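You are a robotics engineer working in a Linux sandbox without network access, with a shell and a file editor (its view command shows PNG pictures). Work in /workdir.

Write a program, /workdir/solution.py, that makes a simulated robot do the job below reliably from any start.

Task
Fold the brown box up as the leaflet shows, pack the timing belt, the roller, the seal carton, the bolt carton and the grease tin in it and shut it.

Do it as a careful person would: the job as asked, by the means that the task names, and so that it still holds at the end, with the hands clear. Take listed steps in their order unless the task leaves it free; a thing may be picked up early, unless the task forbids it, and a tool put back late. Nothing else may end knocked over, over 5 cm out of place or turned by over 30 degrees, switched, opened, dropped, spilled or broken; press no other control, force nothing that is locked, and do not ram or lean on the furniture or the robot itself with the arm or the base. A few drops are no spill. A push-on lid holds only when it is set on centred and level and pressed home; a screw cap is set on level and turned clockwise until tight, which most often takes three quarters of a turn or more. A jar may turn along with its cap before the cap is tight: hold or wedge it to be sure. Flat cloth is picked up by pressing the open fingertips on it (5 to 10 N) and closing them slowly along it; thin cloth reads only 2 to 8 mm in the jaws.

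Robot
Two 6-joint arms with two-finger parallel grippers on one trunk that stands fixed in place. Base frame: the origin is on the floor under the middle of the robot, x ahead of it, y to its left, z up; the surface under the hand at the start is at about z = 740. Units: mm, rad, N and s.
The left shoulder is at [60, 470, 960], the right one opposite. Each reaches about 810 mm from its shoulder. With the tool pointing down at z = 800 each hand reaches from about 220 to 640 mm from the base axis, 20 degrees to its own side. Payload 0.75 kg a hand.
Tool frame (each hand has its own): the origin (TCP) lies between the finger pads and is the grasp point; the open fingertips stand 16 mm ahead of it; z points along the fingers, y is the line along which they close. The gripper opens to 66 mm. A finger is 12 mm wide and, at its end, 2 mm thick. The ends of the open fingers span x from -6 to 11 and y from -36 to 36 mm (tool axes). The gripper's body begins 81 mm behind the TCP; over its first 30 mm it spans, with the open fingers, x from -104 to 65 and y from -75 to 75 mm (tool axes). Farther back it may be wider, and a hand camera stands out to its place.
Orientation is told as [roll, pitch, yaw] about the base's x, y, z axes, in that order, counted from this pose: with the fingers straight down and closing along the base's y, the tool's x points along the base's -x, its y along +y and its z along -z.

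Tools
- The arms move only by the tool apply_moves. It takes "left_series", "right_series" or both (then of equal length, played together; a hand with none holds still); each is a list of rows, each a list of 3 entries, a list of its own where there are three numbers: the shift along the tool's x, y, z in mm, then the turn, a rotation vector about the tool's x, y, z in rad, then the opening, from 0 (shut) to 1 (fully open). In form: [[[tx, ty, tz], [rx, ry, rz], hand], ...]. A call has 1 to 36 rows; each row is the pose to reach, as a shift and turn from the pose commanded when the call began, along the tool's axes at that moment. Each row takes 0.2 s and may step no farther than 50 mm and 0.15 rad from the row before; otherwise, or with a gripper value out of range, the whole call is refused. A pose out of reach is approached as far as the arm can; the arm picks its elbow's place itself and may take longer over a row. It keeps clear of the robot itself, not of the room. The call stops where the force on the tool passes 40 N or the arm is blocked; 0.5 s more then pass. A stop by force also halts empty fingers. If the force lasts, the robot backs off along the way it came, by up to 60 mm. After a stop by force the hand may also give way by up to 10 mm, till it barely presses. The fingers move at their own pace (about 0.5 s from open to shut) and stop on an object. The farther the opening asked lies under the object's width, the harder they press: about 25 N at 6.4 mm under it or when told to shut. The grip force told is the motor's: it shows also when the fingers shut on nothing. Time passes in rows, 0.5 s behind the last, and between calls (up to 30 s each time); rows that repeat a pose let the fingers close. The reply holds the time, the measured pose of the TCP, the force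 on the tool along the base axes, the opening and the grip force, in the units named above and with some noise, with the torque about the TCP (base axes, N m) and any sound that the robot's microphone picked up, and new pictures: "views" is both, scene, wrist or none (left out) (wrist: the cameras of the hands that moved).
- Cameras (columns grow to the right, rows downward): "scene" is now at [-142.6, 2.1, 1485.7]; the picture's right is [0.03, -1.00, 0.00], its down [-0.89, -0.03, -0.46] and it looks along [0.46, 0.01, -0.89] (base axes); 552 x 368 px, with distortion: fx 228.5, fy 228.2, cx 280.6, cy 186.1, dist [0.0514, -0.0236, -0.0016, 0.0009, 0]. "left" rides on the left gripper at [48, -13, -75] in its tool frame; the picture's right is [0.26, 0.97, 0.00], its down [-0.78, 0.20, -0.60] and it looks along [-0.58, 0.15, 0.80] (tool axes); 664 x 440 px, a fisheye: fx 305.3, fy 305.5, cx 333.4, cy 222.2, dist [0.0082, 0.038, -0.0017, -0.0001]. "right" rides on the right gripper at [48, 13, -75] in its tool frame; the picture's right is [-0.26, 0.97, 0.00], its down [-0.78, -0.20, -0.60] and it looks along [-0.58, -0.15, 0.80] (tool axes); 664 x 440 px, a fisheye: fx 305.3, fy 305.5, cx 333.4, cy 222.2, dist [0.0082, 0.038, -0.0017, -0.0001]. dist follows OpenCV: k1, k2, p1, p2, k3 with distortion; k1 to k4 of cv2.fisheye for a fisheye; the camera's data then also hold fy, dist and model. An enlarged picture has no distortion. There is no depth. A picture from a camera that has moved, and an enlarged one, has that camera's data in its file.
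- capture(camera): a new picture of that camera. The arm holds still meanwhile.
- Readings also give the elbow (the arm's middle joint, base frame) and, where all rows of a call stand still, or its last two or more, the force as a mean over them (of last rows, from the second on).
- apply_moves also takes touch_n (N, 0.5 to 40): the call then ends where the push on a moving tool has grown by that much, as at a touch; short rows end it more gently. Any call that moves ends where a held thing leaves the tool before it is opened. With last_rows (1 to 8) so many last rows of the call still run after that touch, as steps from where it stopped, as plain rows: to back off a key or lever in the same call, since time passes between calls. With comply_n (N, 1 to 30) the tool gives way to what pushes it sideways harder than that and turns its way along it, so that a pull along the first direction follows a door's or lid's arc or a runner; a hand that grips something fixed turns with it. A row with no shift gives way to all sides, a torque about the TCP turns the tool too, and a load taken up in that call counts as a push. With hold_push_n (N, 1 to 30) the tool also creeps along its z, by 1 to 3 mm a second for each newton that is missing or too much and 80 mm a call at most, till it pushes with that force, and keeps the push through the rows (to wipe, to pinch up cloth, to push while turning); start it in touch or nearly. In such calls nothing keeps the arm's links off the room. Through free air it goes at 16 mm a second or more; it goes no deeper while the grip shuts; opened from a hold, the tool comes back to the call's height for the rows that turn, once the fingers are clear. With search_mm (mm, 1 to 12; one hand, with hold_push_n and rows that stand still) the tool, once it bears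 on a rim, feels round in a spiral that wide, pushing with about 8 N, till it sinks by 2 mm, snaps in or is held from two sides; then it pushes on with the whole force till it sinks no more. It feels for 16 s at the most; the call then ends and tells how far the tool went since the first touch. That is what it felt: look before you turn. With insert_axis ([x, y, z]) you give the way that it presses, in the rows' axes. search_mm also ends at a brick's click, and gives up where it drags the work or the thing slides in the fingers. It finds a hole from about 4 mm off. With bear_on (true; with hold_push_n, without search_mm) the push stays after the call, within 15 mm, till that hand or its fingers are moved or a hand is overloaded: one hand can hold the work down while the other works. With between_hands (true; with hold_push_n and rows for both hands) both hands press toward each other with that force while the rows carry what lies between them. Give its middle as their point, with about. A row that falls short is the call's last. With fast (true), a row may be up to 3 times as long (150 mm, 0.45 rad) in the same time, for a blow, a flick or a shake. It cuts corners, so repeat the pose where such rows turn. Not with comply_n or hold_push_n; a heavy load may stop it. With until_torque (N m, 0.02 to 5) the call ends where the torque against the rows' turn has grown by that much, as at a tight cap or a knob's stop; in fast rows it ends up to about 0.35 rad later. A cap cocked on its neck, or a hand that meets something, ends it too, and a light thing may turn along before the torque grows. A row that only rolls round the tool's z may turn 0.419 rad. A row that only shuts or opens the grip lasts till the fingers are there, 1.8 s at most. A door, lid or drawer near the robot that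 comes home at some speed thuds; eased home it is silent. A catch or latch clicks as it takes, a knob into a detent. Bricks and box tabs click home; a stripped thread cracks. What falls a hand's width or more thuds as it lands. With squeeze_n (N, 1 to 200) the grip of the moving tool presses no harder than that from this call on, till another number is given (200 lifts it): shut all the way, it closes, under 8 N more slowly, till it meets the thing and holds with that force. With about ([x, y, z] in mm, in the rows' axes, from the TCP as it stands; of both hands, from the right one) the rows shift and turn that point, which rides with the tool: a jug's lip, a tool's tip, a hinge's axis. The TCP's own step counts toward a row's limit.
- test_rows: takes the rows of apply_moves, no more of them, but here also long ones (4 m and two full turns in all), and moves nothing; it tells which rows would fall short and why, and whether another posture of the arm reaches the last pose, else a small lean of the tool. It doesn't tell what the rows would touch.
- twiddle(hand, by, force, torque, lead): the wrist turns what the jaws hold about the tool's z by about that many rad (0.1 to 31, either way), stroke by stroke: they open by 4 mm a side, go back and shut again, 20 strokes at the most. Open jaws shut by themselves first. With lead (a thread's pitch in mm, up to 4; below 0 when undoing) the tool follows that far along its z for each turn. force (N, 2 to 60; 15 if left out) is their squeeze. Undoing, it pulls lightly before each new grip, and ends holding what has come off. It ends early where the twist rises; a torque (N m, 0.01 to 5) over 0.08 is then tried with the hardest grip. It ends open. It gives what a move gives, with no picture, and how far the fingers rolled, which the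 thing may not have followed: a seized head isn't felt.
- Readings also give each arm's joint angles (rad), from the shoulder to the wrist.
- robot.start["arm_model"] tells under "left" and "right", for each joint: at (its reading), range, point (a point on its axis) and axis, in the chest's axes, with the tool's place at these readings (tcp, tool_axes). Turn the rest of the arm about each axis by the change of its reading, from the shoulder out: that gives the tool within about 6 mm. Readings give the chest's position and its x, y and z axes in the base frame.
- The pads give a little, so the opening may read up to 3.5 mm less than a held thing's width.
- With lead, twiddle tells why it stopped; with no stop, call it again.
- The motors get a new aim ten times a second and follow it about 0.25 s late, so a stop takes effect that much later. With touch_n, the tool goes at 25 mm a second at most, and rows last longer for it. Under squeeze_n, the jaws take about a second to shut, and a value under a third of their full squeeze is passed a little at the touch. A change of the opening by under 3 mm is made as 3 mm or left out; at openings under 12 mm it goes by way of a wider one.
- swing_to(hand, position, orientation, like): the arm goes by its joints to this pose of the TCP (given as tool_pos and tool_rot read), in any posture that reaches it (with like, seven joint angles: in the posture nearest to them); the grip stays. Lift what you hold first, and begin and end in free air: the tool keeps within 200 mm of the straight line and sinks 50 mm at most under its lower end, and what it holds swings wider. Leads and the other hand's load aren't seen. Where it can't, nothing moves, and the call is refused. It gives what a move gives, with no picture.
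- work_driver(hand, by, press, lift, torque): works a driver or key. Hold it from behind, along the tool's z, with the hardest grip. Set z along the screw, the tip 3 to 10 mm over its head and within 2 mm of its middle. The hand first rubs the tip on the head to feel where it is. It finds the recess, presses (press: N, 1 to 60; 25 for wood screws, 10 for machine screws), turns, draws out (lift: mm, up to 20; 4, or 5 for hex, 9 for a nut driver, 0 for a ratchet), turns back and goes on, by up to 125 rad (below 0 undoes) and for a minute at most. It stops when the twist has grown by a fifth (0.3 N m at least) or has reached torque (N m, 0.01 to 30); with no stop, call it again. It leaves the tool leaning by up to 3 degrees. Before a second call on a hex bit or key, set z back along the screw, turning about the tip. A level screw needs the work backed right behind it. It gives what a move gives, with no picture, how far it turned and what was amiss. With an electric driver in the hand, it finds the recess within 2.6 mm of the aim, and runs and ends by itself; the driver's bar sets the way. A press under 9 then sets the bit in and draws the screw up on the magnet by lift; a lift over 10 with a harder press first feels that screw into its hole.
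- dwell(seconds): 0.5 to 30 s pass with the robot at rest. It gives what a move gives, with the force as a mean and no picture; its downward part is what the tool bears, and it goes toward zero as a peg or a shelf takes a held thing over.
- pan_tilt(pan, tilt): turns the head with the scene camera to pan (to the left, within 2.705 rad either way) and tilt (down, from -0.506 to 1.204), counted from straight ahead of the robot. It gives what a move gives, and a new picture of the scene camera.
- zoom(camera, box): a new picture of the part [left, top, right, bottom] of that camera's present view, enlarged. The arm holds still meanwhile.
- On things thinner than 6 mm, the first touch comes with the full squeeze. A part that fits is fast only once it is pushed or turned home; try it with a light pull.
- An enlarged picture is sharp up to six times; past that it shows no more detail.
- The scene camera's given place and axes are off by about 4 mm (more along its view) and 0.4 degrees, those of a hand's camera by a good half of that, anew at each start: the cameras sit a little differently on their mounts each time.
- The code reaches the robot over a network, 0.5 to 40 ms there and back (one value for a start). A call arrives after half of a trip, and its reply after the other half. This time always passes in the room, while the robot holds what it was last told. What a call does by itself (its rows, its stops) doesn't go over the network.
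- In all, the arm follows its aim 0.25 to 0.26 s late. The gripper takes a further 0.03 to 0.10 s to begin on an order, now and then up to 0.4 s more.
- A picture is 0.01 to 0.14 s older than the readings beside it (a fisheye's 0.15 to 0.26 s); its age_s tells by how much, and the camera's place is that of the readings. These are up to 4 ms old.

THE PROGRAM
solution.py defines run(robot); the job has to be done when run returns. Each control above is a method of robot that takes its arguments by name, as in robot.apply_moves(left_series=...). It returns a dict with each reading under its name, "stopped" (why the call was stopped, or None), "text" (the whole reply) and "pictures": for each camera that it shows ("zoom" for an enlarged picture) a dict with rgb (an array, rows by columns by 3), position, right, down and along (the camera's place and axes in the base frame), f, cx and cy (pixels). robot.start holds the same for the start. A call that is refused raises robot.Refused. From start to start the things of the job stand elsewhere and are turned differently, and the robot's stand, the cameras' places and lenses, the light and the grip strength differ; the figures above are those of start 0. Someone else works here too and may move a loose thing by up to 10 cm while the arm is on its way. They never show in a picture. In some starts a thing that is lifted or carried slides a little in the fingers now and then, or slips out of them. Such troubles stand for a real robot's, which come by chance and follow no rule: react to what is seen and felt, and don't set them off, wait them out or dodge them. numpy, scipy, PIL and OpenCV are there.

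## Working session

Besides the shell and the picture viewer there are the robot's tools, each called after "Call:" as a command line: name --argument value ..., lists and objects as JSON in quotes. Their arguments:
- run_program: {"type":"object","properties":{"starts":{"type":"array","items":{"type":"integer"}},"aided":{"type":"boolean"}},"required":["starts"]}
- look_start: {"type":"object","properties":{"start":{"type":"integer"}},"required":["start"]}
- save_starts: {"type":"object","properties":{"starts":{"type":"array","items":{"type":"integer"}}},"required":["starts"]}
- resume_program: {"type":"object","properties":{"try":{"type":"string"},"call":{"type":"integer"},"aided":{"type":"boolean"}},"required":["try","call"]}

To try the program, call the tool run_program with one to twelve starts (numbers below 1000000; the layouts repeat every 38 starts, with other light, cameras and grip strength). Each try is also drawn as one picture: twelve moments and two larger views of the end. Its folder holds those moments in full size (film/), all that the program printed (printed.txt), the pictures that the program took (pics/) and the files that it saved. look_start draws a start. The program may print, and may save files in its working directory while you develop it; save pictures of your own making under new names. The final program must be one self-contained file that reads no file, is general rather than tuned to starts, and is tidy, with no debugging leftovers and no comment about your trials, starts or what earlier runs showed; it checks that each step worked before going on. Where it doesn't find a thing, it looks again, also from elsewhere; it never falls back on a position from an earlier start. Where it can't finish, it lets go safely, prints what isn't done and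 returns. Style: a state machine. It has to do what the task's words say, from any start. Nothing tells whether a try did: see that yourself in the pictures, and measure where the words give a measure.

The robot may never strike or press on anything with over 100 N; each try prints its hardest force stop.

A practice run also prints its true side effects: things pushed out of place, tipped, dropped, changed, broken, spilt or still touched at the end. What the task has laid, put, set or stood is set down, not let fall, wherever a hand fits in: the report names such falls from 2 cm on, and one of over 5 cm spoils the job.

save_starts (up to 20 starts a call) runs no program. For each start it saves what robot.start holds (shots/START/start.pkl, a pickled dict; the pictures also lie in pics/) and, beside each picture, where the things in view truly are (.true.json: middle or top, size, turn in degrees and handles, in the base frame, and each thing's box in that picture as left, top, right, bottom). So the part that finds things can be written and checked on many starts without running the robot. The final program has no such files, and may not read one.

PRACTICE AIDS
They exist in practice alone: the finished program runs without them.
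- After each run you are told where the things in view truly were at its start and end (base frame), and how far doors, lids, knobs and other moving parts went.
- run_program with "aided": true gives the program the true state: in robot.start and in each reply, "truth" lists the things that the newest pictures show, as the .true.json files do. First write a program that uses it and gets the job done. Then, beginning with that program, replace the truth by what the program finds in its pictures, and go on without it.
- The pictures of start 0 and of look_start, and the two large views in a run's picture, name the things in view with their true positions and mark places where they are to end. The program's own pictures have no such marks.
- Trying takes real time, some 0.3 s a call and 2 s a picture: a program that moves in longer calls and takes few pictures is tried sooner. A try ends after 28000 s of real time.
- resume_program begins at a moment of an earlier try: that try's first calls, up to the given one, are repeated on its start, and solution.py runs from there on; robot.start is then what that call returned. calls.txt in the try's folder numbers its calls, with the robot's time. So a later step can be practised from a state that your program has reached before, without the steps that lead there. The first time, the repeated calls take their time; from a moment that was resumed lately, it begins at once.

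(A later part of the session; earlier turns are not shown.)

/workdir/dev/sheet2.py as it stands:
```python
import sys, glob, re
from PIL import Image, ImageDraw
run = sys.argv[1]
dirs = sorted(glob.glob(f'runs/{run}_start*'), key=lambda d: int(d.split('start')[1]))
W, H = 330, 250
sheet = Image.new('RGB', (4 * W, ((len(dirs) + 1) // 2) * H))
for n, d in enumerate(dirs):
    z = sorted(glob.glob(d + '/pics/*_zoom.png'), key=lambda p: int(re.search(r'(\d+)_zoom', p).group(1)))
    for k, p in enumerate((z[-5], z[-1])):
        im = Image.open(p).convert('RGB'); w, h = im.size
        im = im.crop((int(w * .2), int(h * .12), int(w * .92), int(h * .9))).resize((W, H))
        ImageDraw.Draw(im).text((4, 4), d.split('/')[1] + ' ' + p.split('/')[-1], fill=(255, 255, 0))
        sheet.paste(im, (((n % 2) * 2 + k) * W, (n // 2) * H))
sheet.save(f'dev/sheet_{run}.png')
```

Call:
run_program --starts '[223,224,225,226,227,228,229,230,231,232,233,234]'

```text
start 223: the program ran to its end; ended at 1840 s after 962 calls; force stops 0; side effects: none; picture: runs/178_start223/film.png
truly, at the start (base frame, mm): brown box middle [456.0, -119.0, 741.0], turned 6.0 degrees; timing belt middle [594.0, -461.0, 753.0], turned -40.0 degrees; brown box inside top [456.0, -118.0, 743.0], turned 6.0 degrees; roller middle [454.0, -393.0, 753.0], turned 85.0 degrees; seal carton middle [388.0, 310.0, 751.0], turned -29.0 degrees; bolt carton middle [667.0, 303.0, 752.0], turned 132.0 degrees; grease tin middle [565.0, 278.0, 752.0], turned -6.0 degrees; brown box lid flap middle [421.0, 211.0, 741.0], turned to 0.0 degrees (shut 90.0, open 0.0); brown box lid middle [432.0, 106.0, 741.0], turned to 0.0 degrees (shut 90.0, open 0.0); brown box left front ear middle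 [344.0, -250.0, 741.0], turned to -0.0 degrees (shut 90.0, open 0.0); brown box left lid wing middle [317.0, 96.0, 741.0], turned to 0.0 degrees (shut 90.0, open 0.0); brown box left side middle [331.0, -133.0, 741.0], turned to 0.0 degrees (shut 90.0, open 0.0); brown box front wall middle [469.0, -235.0, 741.0], turned to -0.0 degrees (shut 90.0, open 0.0); brown box wall top middle [472.0, -262.0, 741.0], turned to -0.0 degrees (shut 90.0, open 0.0); brown box inner wall middle [474.0, -288.0, 741.0], turned to 0.0 degrees (shut 90.0, open 0.0); brown box right lid wing middle [547.0, 121.0, 741.0], turned to 0.0 degrees (shut 90.0, open 0.0)
truly, at the end (base frame, mm): brown box middle [379.0, -27.0, 741.0], turned -1.0 degrees; brown box inside top [379.0, -26.0, 743.0], turned -1.0 degrees; grease tin middle [443.0, 9.0, 755.0], turned 112.0 degrees; vice jaw middle [283.0, -780.0, 950.0], slid to -0.0 (shut 0.0, open 80.0); vice screw bar middle [208.0, -780.0, 926.0], turned to -0.0 degrees (shut 0.0, open 200.0); scrap tray middle [525.0, 710.0, 753.0], turned -90.0 degrees
truly, parts that move: brown box lid flap turns from 90 (shut) to 0 (open) degrees: 0 at the start, 0 to 108.6 on the way, 86.8 at the end; brown box lid turns from 90 (shut) to 0 (open) degrees: 0 at the start, -0.3 to 92.7 on the way, 92.7 at the end; brown box left front ear turns from 90 (shut) to 0 (open) degrees: -0 at the start, -71 to 146.7 on the way, 89.6 at the end; brown box left lid wing turns from 90 (shut) to 0 (open) degrees: 0 at the start, 0 to 158.7 on the way, 89.3 at the end; brown box left side turns from 90 (shut) to 0 (open) degrees: 0 at the start, 0 to 158.7 on the way, 89.7 at the end; brown box front wall turns from 90 (shut) to 0 (open) degrees: -0 at the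 start, -0.2 to 90.7 on the way, 89.4 at the end; brown box wall top turns from 90 (shut) to 0 (open) degrees: -0 at the start, -0 to 97.1 on the way, 94 at the end; brown box inner wall turns from 90 (shut) to 0 (open) degrees: 0 at the start, 0 to 109.4 on the way, 85.1 at the end
The box is folded, packed and shut.

start 224: the program ran to its end; ended at 1998 s after 1052 calls; force stops 3, the hardest at 44 N; side effects: none; picture: runs/178_start224/film.png
truly, at the start (base frame, mm): brown box middle [359.0, -121.0, 741.0], turned -2.0 degrees; timing belt middle [369.0, -389.0, 753.0], turned -27.0 degrees; brown box inside top [359.0, -120.0, 743.0], turned -2.0 degrees; roller middle [496.0, -434.0, 753.0], turned -68.0 degrees; seal carton middle [379.0, 318.0, 751.0], turned 59.0 degrees; bolt carton middle [387.0, 405.0, 752.0], turned -93.0 degrees; grease tin middle [514.0, 232.0, 752.0], turned 19.0 degrees; brown box lid middle [368.0, 105.0, 741.0], turned to 0.0 degrees (shut 90.0, open 0.0); brown box left lid wing middle [252.0, 112.0, 741.0], turned to 0.0 degrees (shut 90.0, open 0.0); brown box back wall middle [364.0, -6.0, 741.0], turned to -0.0 degrees (shut 90.0, open 0.0); brown box lid flap middle [372.0, 211.0, 741.0], turned to 0.0 degrees (shut 90.0, open 0.0); brown box left back ear middle [238.0, -2.0, 741.0], turned to 0.0 degrees (shut 90.0, open 0.0); brown box right lid wing middle [484.0, 104.0, 741.0], turned to 0.0 degrees (shut 90.0, open 0.0); brown box left side middle [234.0, -117.0, 741.0], turned to 0.0 degrees (shut 90.0, open 0.0); brown box front wall middle [355.0, -237.0, 741.0], turned to -0.0 degrees (shut 90.0, open 0.0); brown box left front ear middle [230.0, -234.0, 741.0], turned to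 -0.0 degrees (shut 90.0, open 0.0)
truly, at the end (base frame, mm): brown box middle [376.0, -48.0, 741.0], turned 1.0 degrees; brown box inside top [376.0, -46.0, 743.0], turned 1.0 degrees; grease tin middle [438.0, -9.0, 755.0], turned -163.0 degrees; vice jaw middle [183.0, -780.0, 950.0], slid to -0.0 (shut 0.0, open 80.0); vice screw bar middle [108.0, -780.0, 926.0], turned to -0.0 degrees (shut 0.0, open 200.0); scrap tray middle [425.0, 710.0, 753.0], turned -90.0 degrees
truly, parts that move: brown box lid turns from 90 (shut) to 0 (open) degrees: 0 at the start, -0.3 to 92.7 on the way, 92.7 at the end; brown box left lid wing turns from 90 (shut) to 0 (open) degrees: 0 at the start, 0 to 159.6 on the way, 89.3 at the end; brown box back wall turns from 90 (shut) to 0 (open) degrees: -0 at the start, -0.2 to 90.5 on the way, 87.3 at the end; brown box lid flap turns from 90 (shut) to 0 (open) degrees: 0 at the start, 0 to 109.7 on the way, 86.9 at the end; brown box left back ear turns from 90 (shut) to 0 (open) degrees: 0 at the start, -69.8 to 156.6 on the way, 89.4 at the end; brown box right lid wing turns from 90 (shut) to 0 (open) degrees: 0 at the start, 0 to 160.6 on the way, 88.3 at the end; brown box left side turns from 90 (shut) to 0 (open) degrees: 0 at the start, 0 to 158.5 on the way, 89.6 at the end; brown box front wall turns from 90 (shut) to 0 (open) degrees: -0 at the start, -0.2 to 90.6 on the way, 89.4 at the end
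Failed to raise the far side: a move was stopped: stopped in row 2 (right hand): the force on the tool passed its limit at 44 N (the readings are from after the stop); the commanded pose is now the measured one.
Failed to raise the near side: a part slipped out of the fingers.
Failed to raise the near side: a move was stopped: stopped in row 11 (right hand): the force on the tool passed its limit at 40 N (the readings are from after the stop); the commanded pose is now the measured one.
Failed to bend the inner wall: a move was stopped: stopped in row 9 (right hand): the force on the tool passed its limit at 40 N (the readings are from after the stop); the commanded pose is now the measured one.
Failed to pack the timing belt: a part slipped out of the fingers.
Failed to pack the bolt carton: a part slipped out of the fingers.
Failed to pack the bolt carton: the bolt carton is not where it was.
Failed to pack the bolt carton: the right hand came down on something.
The box is folded, packed and shut.

start 225: the program ran to its end; ended at 1725 s after 910 calls; force stops 0; side effects: none; picture: runs/178_start225/film.png
truly, at the start (base frame, mm): brown box middle [367.0, -89.0, 741.0], turned 18.0 degrees; timing belt middle [422.0, -440.0, 753.0], turned -18.0 degrees; brown box inside top [366.0, -88.0, 743.0], turned 18.0 degrees; roller middle [298.0, -421.0, 753.0], turned 69.0 degrees; seal carton middle [447.0, 288.0, 751.0], turned -12.0 degrees; bolt carton middle [543.0, 237.0, 752.0], turned 152.0 degrees; grease tin middle [718.0, 226.0, 752.0], turned -92.0 degrees; brown box lid middle [298.0, 126.0, 741.0], turned to -0.0 degrees (shut 90.0, open 0.0); brown box back wall middle [332.0, 21.0, 741.0], turned to -0.0 degrees (shut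 90.0, open 0.0); brown box right lid wing middle [408.0, 164.0, 741.0], turned to 0.0 degrees (shut 90.0, open 0.0); brown box right back ear middle [452.0, 58.0, 741.0], turned to 0.0 degrees (shut 90.0, open 0.0); brown box left side middle [247.0, -127.0, 741.0], turned to 0.0 degrees (shut 90.0, open 0.0); brown box lid flap middle [266.0, 227.0, 741.0], turned to 0.0 degrees (shut 90.0, open 0.0); brown box front wall middle [402.0, -200.0, 741.0], turned to -0.0 degrees (shut 90.0, open 0.0); brown box left front ear middle [283.0, -239.0, 741.0], turned to -0.0 degrees (shut 90.0, open 0.0); brown box left lid wing middle [187.0, 94.0, 741.0], turned to 0.0 degrees (shut 90.0, open 0.0)
truly, at the end (base frame, mm): brown box middle [383.0, -25.0, 741.0], turned 1.0 degrees; brown box inside top [383.0, -23.0, 743.0], turned 1.0 degrees; grease tin middle [444.0, 14.0, 755.0], turned -61.0 degrees; vice jaw middle [233.0, -830.0, 950.0], slid to -0.0 (shut 0.0, open 80.0); vice screw bar middle [158.0, -830.0, 926.0], turned to -0.0 degrees (shut 0.0, open 200.0); scrap tray middle [475.0, 660.0, 753.0], turned -90.0 degrees
truly, parts that move: brown box lid turns from 90 (shut) to 0 (open) degrees: -0 at the start, -0.3 to 92.9 on the way, 92.9 at the end; brown box back wall turns from 90 (shut) to 0 (open) degrees: -0 at the start, -0.2 to 90.5 on the way, 87.4 at the end; brown box right lid wing turns from 90 (shut) to 0 (open) degrees: 0 at the start, 0 to 161.8 on the way, 88.8 at the end; brown box right back ear turns from 90 (shut) to 0 (open) degrees: 0 at the start, -73.2 to 160.8 on the way, 89.4 at the end; brown box left side turns from 90 (shut) to 0 (open) degrees: 0 at the start, 0 to 159.2 on the way, 89.7 at the end; brown box lid flap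 turns from 90 (shut) to 0 (open) degrees: 0 at the start, 0 to 109.5 on the way, 86.7 at the end; brown box front wall turns from 90 (shut) to 0 (open) degrees: -0 at the start, -0.2 to 90.6 on the way, 89.4 at the end; brown box left front ear turns from 90 (shut) to 0 (open) degrees: -0 at the start, -72.2 to 147.8 on the way, 89.6 at the end
The box is folded, packed and shut.

start 226: the program ran to its end; ended at 1732 s after 929 calls; force stops 0; side effects: none; picture: runs/178_start226/film.png
truly, at the start (base frame, mm): brown box middle [391.0, -202.0, 741.0], turned -7.0 degrees; timing belt middle [538.0, -569.0, 753.0], turned -77.0 degrees; brown box inside top [392.0, -200.0, 743.0], turned -7.0 degrees; roller middle [419.0, -463.0, 753.0], turned 9.0 degrees; seal carton middle [385.0, 229.0, 751.0], turned -95.0 degrees; bolt carton middle [386.0, 317.0, 752.0], turned 109.0 degrees; grease tin middle [540.0, 199.0, 752.0], turned 140.0 degrees; brown box left lid wing middle [306.0, 40.0, 741.0], turned to 0.0 degrees (shut 90.0, open 0.0); brown box lid middle [421.0, 22.0, 741.0], turned to 0.0 degrees (shut 90.0, open 0.0); brown box lid flap middle [434.0, 127.0, 741.0], turned to 0.0 degrees (shut 90.0, open 0.0); brown box left back ear middle [282.0, -72.0, 741.0], turned to 0.0 degrees (shut 90.0, open 0.0); brown box back wall middle [406.0, -87.0, 741.0], turned to -0.0 degrees (shut 90.0, open 0.0); brown box right lid wing middle [536.0, 10.0, 741.0], turned to 0.0 degrees (shut 90.0, open 0.0); brown box inner wall middle [370.0, -371.0, 741.0], turned to 0.0 degrees (shut 90.0, open 0.0); brown box wall top middle [373.0, -344.0, 741.0], turned to -0.0 degrees (shut 90.0, open 0.0); brown box front wall middle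 [377.0, -317.0, 741.0], turned to -0.0 degrees (shut 90.0, open 0.0)
truly, at the end (base frame, mm): brown box middle [378.0, -29.0, 741.0], turned 1.0 degrees; brown box inside top [378.0, -27.0, 743.0], turned 1.0 degrees; grease tin middle [439.0, 10.0, 755.0], turned -126.0 degrees; scrap tray middle [475.0, 610.0, 753.0], turned -90.0 degrees; vice jaw middle [233.0, -880.0, 950.0], slid to -0.0 (shut 0.0, open 80.0); vice screw bar middle [158.0, -880.0, 926.0], turned to -0.0 degrees (shut 0.0, open 200.0)
truly, parts that move: brown box left lid wing turns from 90 (shut) to 0 (open) degrees: 0 at the start, 0 to 159 on the way, 89.3 at the end; brown box lid turns from 90 (shut) to 0 (open) degrees: 0 at the start, -0.3 to 92.8 on the way, 92.8 at the end; brown box lid flap turns from 90 (shut) to 0 (open) degrees: 0 at the start, 0 to 119.4 on the way, 86.8 at the end; brown box left back ear turns from 90 (shut) to 0 (open) degrees: 0 at the start, -74.9 to 157.4 on the way, 89.4 at the end; brown box back wall turns from 90 (shut) to 0 (open) degrees: -0 at the start, -0.2 to 90.5 on the way, 87.4 at the end; brown box right lid wing turns from 90 (shut) to 0 (open) degrees: 0 at the start, 0 to 167.3 on the way, 87.8 at the end; brown box inner wall turns from 90 (shut) to 0 (open) degrees: 0 at the start, -0.2 to 109.6 on the way, 85 at the end; brown box wall top turns from 90 (shut) to 0 (open) degrees: -0 at the start, -0 to 97.9 on the way, 94.1 at the end
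The box is folded, packed and shut.

start 227: the program ran to its end; ended at 1811 s after 961 calls; force stops 0; side effects: none; picture: runs/178_start227/film.png
truly, at the start (base frame, mm): brown box middle [363.0, -47.0, 741.0], turned 36.0 degrees; timing belt middle [634.0, -298.0, 753.0], turned -6.0 degrees; brown box inside top [362.0, -46.0, 743.0], turned 36.0 degrees; roller middle [399.0, -382.0, 753.0], turned -77.0 degrees; seal carton middle [299.0, 372.0, 751.0], turned 113.0 degrees; bolt carton middle [570.0, 272.0, 752.0], turned -138.0 degrees; grease tin middle [519.0, 346.0, 752.0], turned -99.0 degrees; brown box left side middle [261.0, -122.0, 741.0], turned to 0.0 degrees (shut 90.0, open 0.0); brown box front wall middle [431.0, -141.0, 741.0], turned to -0.0 degrees (shut 90.0, open 0.0); brown box left front ear middle [331.0, -216.0, 741.0], turned to -0.0 degrees (shut 90.0, open 0.0); brown box wall top middle [447.0, -163.0, 741.0], turned to -0.0 degrees (shut 90.0, open 0.0); brown box back wall middle [294.0, 46.0, 741.0], turned to -0.0 degrees (shut 90.0, open 0.0); brown box inner wall middle [463.0, -184.0, 741.0], turned to 0.0 degrees (shut 90.0, open 0.0); brown box left back ear middle [193.0, -29.0, 741.0], turned to 0.0 degrees (shut 90.0, open 0.0); brown box right side middle [464.0, 27.0, 741.0], turned to 0.0 degrees (shut 90.0, open 0.0); brown box right front ear middle [533.0, -68.0, 741.0], turned to -0.0 degrees (shut 90.0, open 0.0)
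truly, at the end (base frame, mm): brown box middle [380.0, -24.0, 741.0], turned 0.0 degrees; brown box inside top [380.0, -22.0, 743.0], turned 0.0 degrees; grease tin middle [442.0, 15.0, 755.0], turned 20.0 degrees; vice jaw middle [183.0, -780.0, 950.0], slid to -0.0 (shut 0.0, open 80.0); vice screw bar middle [108.0, -780.0, 926.0], turned to -0.0 degrees (shut 0.0, open 200.0); scrap tray middle [425.0, 710.0, 753.0], turned -90.0 degrees
truly, parts that move: brown box left side turns from 90 (shut) to 0 (open) degrees: 0 at the start, 0 to 157.6 on the way, 89.7 at the end; brown box front wall turns from 90 (shut) to 0 (open) degrees: -0 at the start, -0.2 to 90.8 on the way, 89.4 at the end; brown box left front ear turns from 90 (shut) to 0 (open) degrees: -0 at the start, -67.8 to 143.8 on the way, 89.6 at the end; brown box wall top turns from 90 (shut) to 0 (open) degrees: -0 at the start, -0.1 to 98.6 on the way, 93.9 at the end; brown box back wall turns from 90 (shut) to 0 (open) degrees: -0 at the start, -0.2 to 90.5 on the way, 87.3 at the end; brown box inner wall turns from 90 (shut) to 0 (open) degrees: 0 at the start, -0.3 to 109.7 on the way, 85.2 at the end; brown box left back ear turns from 90 (shut) to 0 (open) degrees: 0 at the start, -67.8 to 156.3 on the way, 90 at the end; brown box right side turns from 90 (shut) to 0 (open) degrees: 0 at the start, 0 to 156.8 on the way, 89.7 at the end
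Failed to pack the timing belt: the timing belt is not where it was.
The box is folded, packed and shut.

start 228: the program ran to its end; ended at 1761 s after 937 calls; force stops 0; side effects: none; picture: runs/178_start228/film.png
truly, at the start (base frame, mm): brown box middle [386.0, -140.0, 741.0], turned -10.0 degrees; timing belt middle [377.0, -413.0, 753.0], turned -6.0 degrees; brown box inside top [387.0, -138.0, 743.0], turned -10.0 degrees; roller middle [679.0, -340.0, 753.0], turned 98.0 degrees; seal carton middle [429.0, 380.0, 751.0], turned -71.0 degrees; bolt carton middle [488.0, 258.0, 752.0], turned 88.0 degrees; grease tin middle [315.0, 238.0, 752.0], turned 60.0 degrees; brown box left lid wing middle [312.0, 106.0, 741.0], turned to 0.0 degrees (shut 90.0, open 0.0); brown box lid middle [426.0, 83.0, 741.0], turned to 0.0 degrees (shut 90.0, open 0.0); brown box left back ear middle [283.0, -5.0, 741.0], turned to 0.0 degrees (shut 90.0, open 0.0); brown box back wall middle [406.0, -26.0, 741.0], turned to -0.0 degrees (shut 90.0, open 0.0); brown box lid flap middle [444.0, 187.0, 741.0], turned to 0.0 degrees (shut 90.0, open 0.0); brown box right lid wing middle [540.0, 66.0, 741.0], turned to 0.0 degrees (shut 90.0, open 0.0); brown box left side middle [263.0, -118.0, 741.0], turned to 0.0 degrees (shut 90.0, open 0.0); brown box left front ear middle [242.0, -234.0, 741.0], turned to -0.0 degrees (shut 90.0, open 0.0); brown box front wall middle [366.0, -254.0, 741.0], turned to -0.0 degrees (shut 90.0, open 0.0)
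truly, at the end (base frame, mm): brown box middle [377.0, -21.0, 741.0], turned -1.0 degrees; brown box inside top [377.0, -20.0, 743.0], turned -1.0 degrees; grease tin middle [441.0, 15.0, 755.0], turned 87.0 degrees; vice jaw middle [233.0, -830.0, 950.0], slid to -0.0 (shut 0.0, open 80.0); vice screw bar middle [158.0, -830.0, 926.0], turned to -0.0 degrees (shut 0.0, open 200.0); scrap tray middle [475.0, 660.0, 753.0], turned -90.0 degrees
truly, parts that move: brown box left lid wing turns from 90 (shut) to 0 (open) degrees: 0 at the start, 0 to 159.1 on the way, 89.3 at the end; brown box lid turns from 90 (shut) to 0 (open) degrees: 0 at the start, -0.3 to 92.6 on the way, 92.6 at the end; brown box left back ear turns from 90 (shut) to 0 (open) degrees: 0 at the start, -69.5 to 157.7 on the way, 89.4 at the end; brown box back wall turns from 90 (shut) to 0 (open) degrees: -0 at the start, -0.2 to 90.5 on the way, 87.5 at the end; brown box lid flap turns from 90 (shut) to 0 (open) degrees: 0 at the start, 0 to 106.3 on the way, 87.1 at the end; brown box right lid wing turns from 90 (shut) to 0 (open) degrees: 0 at the start, 0 to 158.3 on the way, 91.5 at the end; brown box left side turns from 90 (shut) to 0 (open) degrees: 0 at the start, 0 to 158.4 on the way, 89.2 at the end; brown box left front ear turns from 90 (shut) to 0 (open) degrees: -0 at the start, -69.5 to 148.9 on the way, 89.6 at the end
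The box is folded, packed and shut.

start 229: the program ran to its end; ended at 1721 s after 909 calls; force stops 0; side effects: none; picture: runs/178_start229/film.png
truly, at the start (base frame, mm): brown box middle [422.0, -105.0, 741.0], turned -4.0 degrees; timing belt middle [437.0, -501.0, 753.0], turned -66.0 degrees; brown box inside top [422.0, -104.0, 743.0], turned -4.0 degrees; roller middle [279.0, -335.0, 753.0], turned -10.0 degrees; seal carton middle [477.0, 392.0, 751.0], turned 101.0 degrees; bolt carton middle [693.0, 340.0, 752.0], turned -98.0 degrees; grease tin middle [298.0, 277.0, 752.0], turned 91.0 degrees; brown box front wall middle [413.0, -221.0, 741.0], turned to -0.0 degrees (shut 90.0, open 0.0); brown box wall top middle [411.0, -248.0, 741.0], turned to -0.0 degrees (shut 90.0, open 0.0); brown box left lid wing middle [324.0, 132.0, 741.0], turned to 0.0 degrees (shut 90.0, open 0.0); brown box left front ear middle [288.0, -213.0, 741.0], turned to -0.0 degrees (shut 90.0, open 0.0); brown box inner wall middle [409.0, -275.0, 741.0], turned to 0.0 degrees (shut 90.0, open 0.0); brown box left side middle [297.0, -96.0, 741.0], turned to 0.0 degrees (shut 90.0, open 0.0); brown box left back ear middle [306.0, 19.0, 741.0], turned to 0.0 degrees (shut 90.0, open 0.0); brown box lid middle [439.0, 120.0, 741.0], turned to 0.0 degrees (shut 90.0, open 0.0); brown box lid flap middle [447.0, 226.0, 741.0], turned to 0.0 degrees (shut 90.0, open 0.0)
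truly, at the end (base frame, mm): brown box middle [375.0, -20.0, 741.0], turned -1.0 degrees; brown box inside top [375.0, -18.0, 743.0], turned -1.0 degrees; grease tin middle [438.0, 18.0, 755.0], turned -89.0 degrees; vice jaw middle [233.0, -780.0, 950.0], slid to -0.0 (shut 0.0, open 80.0); vice screw bar middle [158.0, -780.0, 926.0], turned to -0.0 degrees (shut 0.0, open 200.0); scrap tray middle [475.0, 710.0, 753.0], turned -90.0 degrees
truly, parts that move: brown box front wall turns from 90 (shut) to 0 (open) degrees: -0 at the start, -0.2 to 90.6 on the way, 89.4 at the end; brown box wall top turns from 90 (shut) to 0 (open) degrees: -0 at the start, -0 to 97.5 on the way, 93.9 at the end; brown box left lid wing turns from 90 (shut) to 0 (open) degrees: 0 at the start, 0 to 159.9 on the way, 89 at the end; brown box left front ear turns from 90 (shut) to 0 (open) degrees: -0 at the start, -69.2 to 150.4 on the way, 89.6 at the end; brown box inner wall turns from 90 (shut) to 0 (open) degrees: 0 at the start, 0 to 109.6 on the way, 85.2 at the end; brown box left side turns from 90 (shut) to 0 (open) degrees: 0 at the start, 0 to 158.4 on the way, 89.7 at the end; brown box left back ear turns from 90 (shut) to 0 (open) degrees: 0 at the start, -69.1 to 156.2 on the way, 89.4 at the end; brown box lid turns from 90 (shut) to 0 (open) degrees: 0 at the start, -0.4 to 92.9 on the way, 92.9 at the end
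The box is folded, packed and shut.

start 230: the program ran to its end; ended at 1802 s after 947 calls; force stops 0; side effects: none; picture: runs/178_start230/film.png
truly, at the start (base frame, mm): brown box middle [450.0, -161.0, 741.0], turned 22.0 degrees; timing belt middle [586.0, -441.0, 753.0], turned 124.0 degrees; brown box inside top [449.0, -160.0, 743.0], turned 22.0 degrees; roller middle [352.0, -389.0, 753.0], turned 175.0 degrees; seal carton middle [553.0, 198.0, 751.0], turned -159.0 degrees; bolt carton middle [350.0, 249.0, 752.0], turned -121.0 degrees; grease tin middle [645.0, 351.0, 752.0], turned 112.0 degrees; brown box left side middle [333.0, -208.0, 741.0], turned to 0.0 degrees (shut 90.0, open 0.0); brown box front wall middle [493.0, -269.0, 741.0], turned to -0.0 degrees (shut 90.0, open 0.0); brown box left front ear middle [377.0, -317.0, 741.0], turned to -0.0 degrees (shut 90.0, open 0.0); scrap tray middle [525.0, 660.0, 753.0], turned -90.0 degrees; brown box wall top middle [503.0, -294.0, 741.0], turned to -0.0 degrees (shut 90.0, open 0.0); brown box inner wall middle [513.0, -319.0, 741.0], turned to 0.0 degrees (shut 90.0, open 0.0); brown box back wall middle [406.0, -54.0, 741.0], turned to -0.0 degrees (shut 90.0, open 0.0); brown box left back ear middle [290.0, -101.0, 741.0], turned to 0.0 degrees (shut 90.0, open 0.0); brown box right side middle [566.0, -114.0, 741.0], turned to 0.0 degrees (shut 90.0, open 0.0)
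truly, at the end (base frame, mm): brown box middle [381.0, -22.0, 741.0], turned 1.0 degrees; brown box inside top [381.0, -20.0, 743.0], turned 1.0 degrees; roller middle [445.0, -49.0, 756.0], turned 2.0 degrees; seal carton middle [386.0, 17.0, 754.0], turned -89.0 degrees; bolt carton middle [385.0, -50.0, 755.0], turned 90.0 degrees; grease tin middle [444.0, 16.0, 755.0], turned 143.0 degrees; vice jaw middle [283.0, -830.0, 950.0], slid to -0.0 (shut 0.0, open 80.0); vice screw bar middle [208.0, -830.0, 926.0], turned to -0.0 degrees (shut 0.0, open 200.0); scrap tray middle [525.0, 660.0, 753.0], turned -90.0 degrees
truly, parts that move: brown box left side turns from 90 (shut) to 0 (open) degrees: 0 at the start, 0 to 159.3 on the way, 89.3 at the end; brown box front wall turns from 90 (shut) to 0 (open) degrees: -0 at the start, -0.2 to 90.7 on the way, 89.4 at the end; brown box left front ear turns from 90 (shut) to 0 (open) degrees: -0 at the start, -72.3 to 146.9 on the way, 89.6 at the end; brown box wall top turns from 90 (shut) to 0 (open) degrees: -0 at the start, -0.1 to 95 on the way, 90.9 at the end; brown box inner wall turns from 90 (shut) to 0 (open) degrees: 0 at the start, 0 to 132.6 on the way, 88.3 at the end; brown box back wall turns from 90 (shut) to 0 (open) degrees: -0 at the start, -0.2 to 90.5 on the way, 87.4 at the end; brown box left back ear turns from 90 (shut) to 0 (open) degrees: 0 at the start, -72.3 to 158.8 on the way, 89.4 at the end; brown box right side turns from 90 (shut) to 0 (open) degrees: 0 at the start, 0 to 160.4 on the way, 89.4 at the end
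Failed to pack the roller: the roller is not where it was.
The box is folded, packed and shut.

start 231: the program ran to its end; ended at 1866 s after 975 calls; force stops 0; side effects: none; picture: runs/178_start231/film.png
truly, at the start (base frame, mm): brown box middle [471.0, -46.0, 741.0], turned -5.0 degrees; timing belt middle [647.0, -276.0, 753.0], turned -160.0 degrees; brown box inside top [471.0, -44.0, 743.0], turned -5.0 degrees; roller middle [495.0, -353.0, 753.0], turned -121.0 degrees; seal carton middle [696.0, 361.0, 751.0], turned 65.0 degrees; bolt carton middle [570.0, 406.0, 752.0], turned -100.0 degrees; grease tin middle [358.0, 323.0, 752.0], turned 149.0 degrees; brown box left front ear middle [336.0, -152.0, 741.0], turned to -0.0 degrees (shut 90.0, open 0.0); brown box left side middle [346.0, -35.0, 741.0], turned to 0.0 degrees (shut 90.0, open 0.0); brown box front wall middle [461.0, -161.0, 741.0], turned to -0.0 degrees (shut 90.0, open 0.0); brown box wall top middle [459.0, -188.0, 741.0], turned to -0.0 degrees (shut 90.0, open 0.0); brown box inner wall middle [456.0, -215.0, 741.0], turned to 0.0 degrees (shut 90.0, open 0.0); brown box left back ear middle [355.0, 80.0, 741.0], turned to 0.0 degrees (shut 90.0, open 0.0); brown box left lid wing middle [375.0, 193.0, 741.0], turned to 0.0 degrees (shut 90.0, open 0.0); brown box back wall middle [480.0, 70.0, 741.0], turned to -0.0 degrees (shut 90.0, open 0.0); brown box lid middle [490.0, 180.0, 741.0], turned to 0.0 degrees (shut 90.0, open 0.0)
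truly, at the end (base frame, mm): brown box middle [378.0, -27.0, 741.0], turned -1.0 degrees; brown box inside top [378.0, -25.0, 743.0], turned -1.0 degrees; grease tin middle [437.0, 11.0, 755.0], turned -33.0 degrees; vice jaw middle [283.0, -730.0, 950.0], slid to -0.0 (shut 0.0, open 80.0); vice screw bar middle [208.0, -730.0, 926.0], turned to -0.0 degrees (shut 0.0, open 200.0)
truly, parts that move: brown box left front ear turns from 90 (shut) to 0 (open) degrees: -0 at the start, -72.2 to 146 on the way, 89.6 at the end; brown box left side turns from 90 (shut) to 0 (open) degrees: 0 at the start, 0 to 159.2 on the way, 89.6 at the end; brown box front wall turns from 90 (shut) to 0 (open) degrees: -0 at the start, -0.2 to 90.6 on the way, 89.4 at the end; brown box wall top turns from 90 (shut) to 0 (open) degrees: -0 at the start, -0.1 to 98.6 on the way, 93.8 at the end; brown box inner wall turns from 90 (shut) to 0 (open) degrees: 0 at the start, 0 to 110.2 on the way, 85.3 at the end; brown box left back ear turns from 90 (shut) to 0 (open) degrees: 0 at the start, -72.2 to 157 on the way, 89.4 at the end; brown box left lid wing turns from 90 (shut) to 0 (open) degrees: 0 at the start, 0 to 159.9 on the way, 89 at the end; brown box back wall turns from 90 (shut) to 0 (open) degrees: -0 at the start, -0.2 to 90.5 on the way, 87.4 at the end
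The box is folded, packed and shut.

start 232: the program ran to its end; ended at 1783 s after 947 calls; force stops 1, the hardest at 40 N; side effects: none; picture: runs/178_start232/film.png
truly, at the start (base frame, mm): brown box middle [346.0, -86.0, 741.0], turned -11.0 degrees; timing belt middle [657.0, -327.0, 753.0], turned -144.0 degrees; brown box inside top [346.0, -84.0, 743.0], turned -11.0 degrees; roller middle [399.0, -413.0, 753.0], turned -76.0 degrees; seal carton middle [380.0, 447.0, 751.0], turned 168.0 degrees; bolt carton middle [367.0, 325.0, 752.0], turned 3.0 degrees; grease tin middle [564.0, 351.0, 752.0], turned -109.0 degrees; brown box right side middle [469.0, -111.0, 741.0], turned to 0.0 degrees (shut 90.0, open 0.0); brown box front wall middle [323.0, -200.0, 741.0], turned to -0.0 degrees (shut 90.0, open 0.0); brown box right front ear middle [445.0, -226.0, 741.0], turned to -0.0 degrees (shut 90.0, open 0.0); brown box lid middle [391.0, 136.0, 741.0], turned to 0.0 degrees (shut 90.0, open 0.0); brown box wall top middle [317.0, -226.0, 741.0], turned to -0.0 degrees (shut 90.0, open 0.0); brown box lid flap middle [412.0, 240.0, 741.0], turned to 0.0 degrees (shut 90.0, open 0.0); brown box right back ear middle [492.0, 2.0, 741.0], turned to 0.0 degrees (shut 90.0, open 0.0); brown box back wall middle [369.0, 27.0, 741.0], turned to -0.0 degrees (shut 90.0, open 0.0); brown box left lid wing middle [278.0, 162.0, 741.0], turned to 0.0 degrees (shut 90.0, open 0.0)
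truly, at the end (base frame, mm): brown box middle [388.0, -18.0, 741.0], turned -1.0 degrees; brown box inside top [388.0, -16.0, 743.0], turned -1.0 degrees; grease tin middle [451.0, 18.0, 755.0], turned -20.0 degrees; vice jaw middle [233.0, -780.0, 950.0], slid to -0.0 (shut 0.0, open 80.0); vice screw bar middle [158.0, -780.0, 926.0], turned to -0.0 degrees (shut 0.0, open 200.0); scrap tray middle [475.0, 710.0, 753.0], turned -90.0 degrees
truly, parts that move: brown box right side turns from 90 (shut) to 0 (open) degrees: 0 at the start, 0 to 159.6 on the way, 89.7 at the end; brown box front wall turns from 90 (shut) to 0 (open) degrees: -0 at the start, -0.2 to 90.7 on the way, 89.4 at the end; brown box right front ear turns from 90 (shut) to 0 (open) degrees: -0 at the start, -74.2 to 143.3 on the way, 89.6 at the end; brown box lid turns from 90 (shut) to 0 (open) degrees: 0 at the start, -0.4 to 92.9 on the way, 92.9 at the end; brown box wall top turns from 90 (shut) to 0 (open) degrees: -0 at the start, -0 to 98 on the way, 93.9 at the end; brown box lid flap turns from 90 (shut) to 0 (open) degrees: 0 at the start, 0 to 106.7 on the way, 86.7 at the end; brown box right back ear turns from 90 (shut) to 0 (open) degrees: 0 at the start, -74.1 to 159.1 on the way, 89.4 at the end; brown box back wall turns from 90 (shut) to 0 (open) degrees: -0 at the start, -0.2 to 90.5 on the way, 87.3 at the end
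Failed to raise the lid: a move was stopped: stopped in row 5 (right hand): the force on the tool passed its limit at 40 N (the readings are from after the stop); the commanded pose is now the measured one.
Failed to pack the timing belt: a part slipped out of the fingers.
The box is folded, packed and shut.

start 233: the program ran to its end; ended at 1979 s after 1053 calls; force stops 0; side effects: none; picture: runs/178_start233/film.png
truly, at the start (base frame, mm): brown box middle [308.0, -122.0, 741.0], turned 1.0 degrees; timing belt middle [408.0, -385.0, 753.0], turned -127.0 degrees; brown box inside top [308.0, -120.0, 743.0], turned 1.0 degrees; roller middle [512.0, -302.0, 753.0], turned -93.0 degrees; seal carton middle [299.0, 355.0, 751.0], turned -32.0 degrees; bolt carton middle [604.0, 267.0, 752.0], turned -135.0 degrees; grease tin middle [457.0, 260.0, 752.0], turned -174.0 degrees; brown box front wall middle [309.0, -238.0, 741.0], turned to -0.0 degrees (shut 90.0, open 0.0); brown box wall top middle [310.0, -265.0, 741.0], turned to -0.0 degrees (shut 90.0, open 0.0); brown box right side middle [433.0, -120.0, 741.0], turned to 0.0 degrees (shut 90.0, open 0.0); brown box left side middle [182.0, -124.0, 741.0], turned to 0.0 degrees (shut 90.0, open 0.0); brown box back wall middle [306.0, -6.0, 741.0], turned to -0.0 degrees (shut 90.0, open 0.0); brown box inner wall middle [310.0, -292.0, 741.0], turned to 0.0 degrees (shut 90.0, open 0.0); brown box right front ear middle [435.0, -238.0, 741.0], turned to -0.0 degrees (shut 90.0, open 0.0); brown box left front ear middle [184.0, -241.0, 741.0], turned to -0.0 degrees (shut 90.0, open 0.0); brown box lid middle [304.0, 104.0, 741.0], turned to 0.0 degrees (shut 90.0, open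 0.0)
truly, at the end (base frame, mm): brown box middle [382.0, -26.0, 741.0], turned -1.0 degrees; brown box inside top [382.0, -24.0, 743.0], turned -1.0 degrees; grease tin middle [445.0, 12.0, 755.0], turned 5.0 degrees; vice jaw middle [133.0, -780.0, 950.0], slid to -0.0 (shut 0.0, open 80.0); scrap tray middle [375.0, 710.0, 753.0], turned -90.0 degrees
truly, parts that move: brown box front wall turns from 90 (shut) to 0 (open) degrees: -0 at the start, -0.3 to 90.7 on the way, 89.4 at the end; brown box wall top turns from 90 (shut) to 0 (open) degrees: -0 at the start, -0 to 97.6 on the way, 93.2 at the end; brown box right side turns from 90 (shut) to 0 (open) degrees: 0 at the start, 0 to 160.2 on the way, 89.6 at the end; brown box left side turns from 90 (shut) to 0 (open) degrees: 0 at the start, 0 to 158.3 on the way, 89.6 at the end; brown box back wall turns from 90 (shut) to 0 (open) degrees: -0 at the start, -0.2 to 90.5 on the way, 87.4 at the end; brown box inner wall turns from 90 (shut) to 0 (open) degrees: 0 at the start, -1.2 to 109.6 on the way, 85.9 at the end; brown box right front ear turns from 90 (shut) to 0 (open) degrees: -0 at the start, -75.9 to 146.7 on the way, 89.6 at the end; brown box left front ear turns from 90 (shut) to 0 (open) degrees: -0 at the start, -70.2 to 147.1 on the way, 89.6 at the end
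The box is folded, packed and shut.

start 234: the program ran to its end; ended at 1782 s after 911 calls; force stops 0; side effects: none; picture: runs/178_start234/film.png
truly, at the start (base frame, mm): brown box middle [462.0, -27.0, 741.0], turned 11.0 degrees; timing belt middle [616.0, -285.0, 753.0], turned 109.0 degrees; brown box inside top [462.0, -25.0, 743.0], turned 11.0 degrees; roller middle [327.0, -289.0, 753.0], turned 152.0 degrees; seal carton middle [422.0, 463.0, 751.0], turned -150.0 degrees; bolt carton middle [667.0, 390.0, 752.0], turned -57.0 degrees; grease tin middle [524.0, 447.0, 752.0], turned 102.0 degrees; brown box left side middle [338.0, -50.0, 741.0], turned to 0.0 degrees (shut 90.0, open 0.0); brown box left front ear middle [361.0, -166.0, 741.0], turned to -0.0 degrees (shut 90.0, open 0.0); brown box left back ear middle [317.0, 63.0, 741.0], turned to 0.0 degrees (shut 90.0, open 0.0); brown box front wall middle [484.0, -140.0, 741.0], turned to -0.0 degrees (shut 90.0, open 0.0); brown box left lid wing middle [305.0, 177.0, 741.0], turned to 0.0 degrees (shut 90.0, open 0.0); brown box lid middle [419.0, 196.0, 741.0], turned to 0.0 degrees (shut 90.0, open 0.0); brown box back wall middle [440.0, 87.0, 741.0], turned to -0.0 degrees (shut 90.0, open 0.0); brown box lid flap middle [400.0, 300.0, 741.0], turned to 0.0 degrees (shut 90.0, open 0.0); brown box wall top middle [489.0, -167.0, 741.0], turned to -0.0 degrees (shut 90.0, open 0.0)
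truly, at the end (base frame, mm): brown box middle [376.0, -23.0, 741.0], turned -1.0 degrees; brown box inside top [376.0, -21.0, 743.0], turned -1.0 degrees; grease tin middle [440.0, 14.0, 755.0], turned -140.0 degrees; vice jaw middle [283.0, -680.0, 950.0], slid to -0.0 (shut 0.0, open 80.0); vice screw bar middle [208.0, -680.0, 926.0], turned to -0.0 degrees (shut 0.0, open 200.0)
truly, parts that move: brown box left side turns from 90 (shut) to 0 (open) degrees: 0 at the start, 0 to 160.1 on the way, 89.6 at the end; brown box left front ear turns from 90 (shut) to 0 (open) degrees: -0 at the start, -75.8 to 162.5 on the way, 89.6 at the end; brown box left back ear turns from 90 (shut) to 0 (open) degrees: 0 at the start, -75.7 to 158 on the way, 89.4 at the end; brown box front wall turns from 90 (shut) to 0 (open) degrees: -0 at the start, -0.4 to 90.7 on the way, 89.4 at the end; brown box left lid wing turns from 90 (shut) to 0 (open) degrees: 0 at the start, 0 to 159.6 on the way, 89.8 at the end; brown box lid turns from 90 (shut) to 0 (open) degrees: 0 at the start, -0.4 to 92.9 on the way, 92.9 at the end; brown box back wall turns from 90 (shut) to 0 (open) degrees: -0 at the start, -0.2 to 90.5 on the way, 87.4 at the end; brown box lid flap turns from 90 (shut) to 0 (open) degrees: 0 at the start, 0 to 112.7 on the way, 86.6 at the end
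The box is folded, packed and shut.
```

```bash
cd /workdir && python3 dev/sheet2.py 178; ls runs/178_start224/film
```

```text
00_0s.png
01_54s.png
02_104s.png
03_168s.png
04_272s.png
05_429s.png
06_705s.png
07_869s.png
08_1077s.png
09_1329s.png
10_1635s.png
11_1998s.png
```

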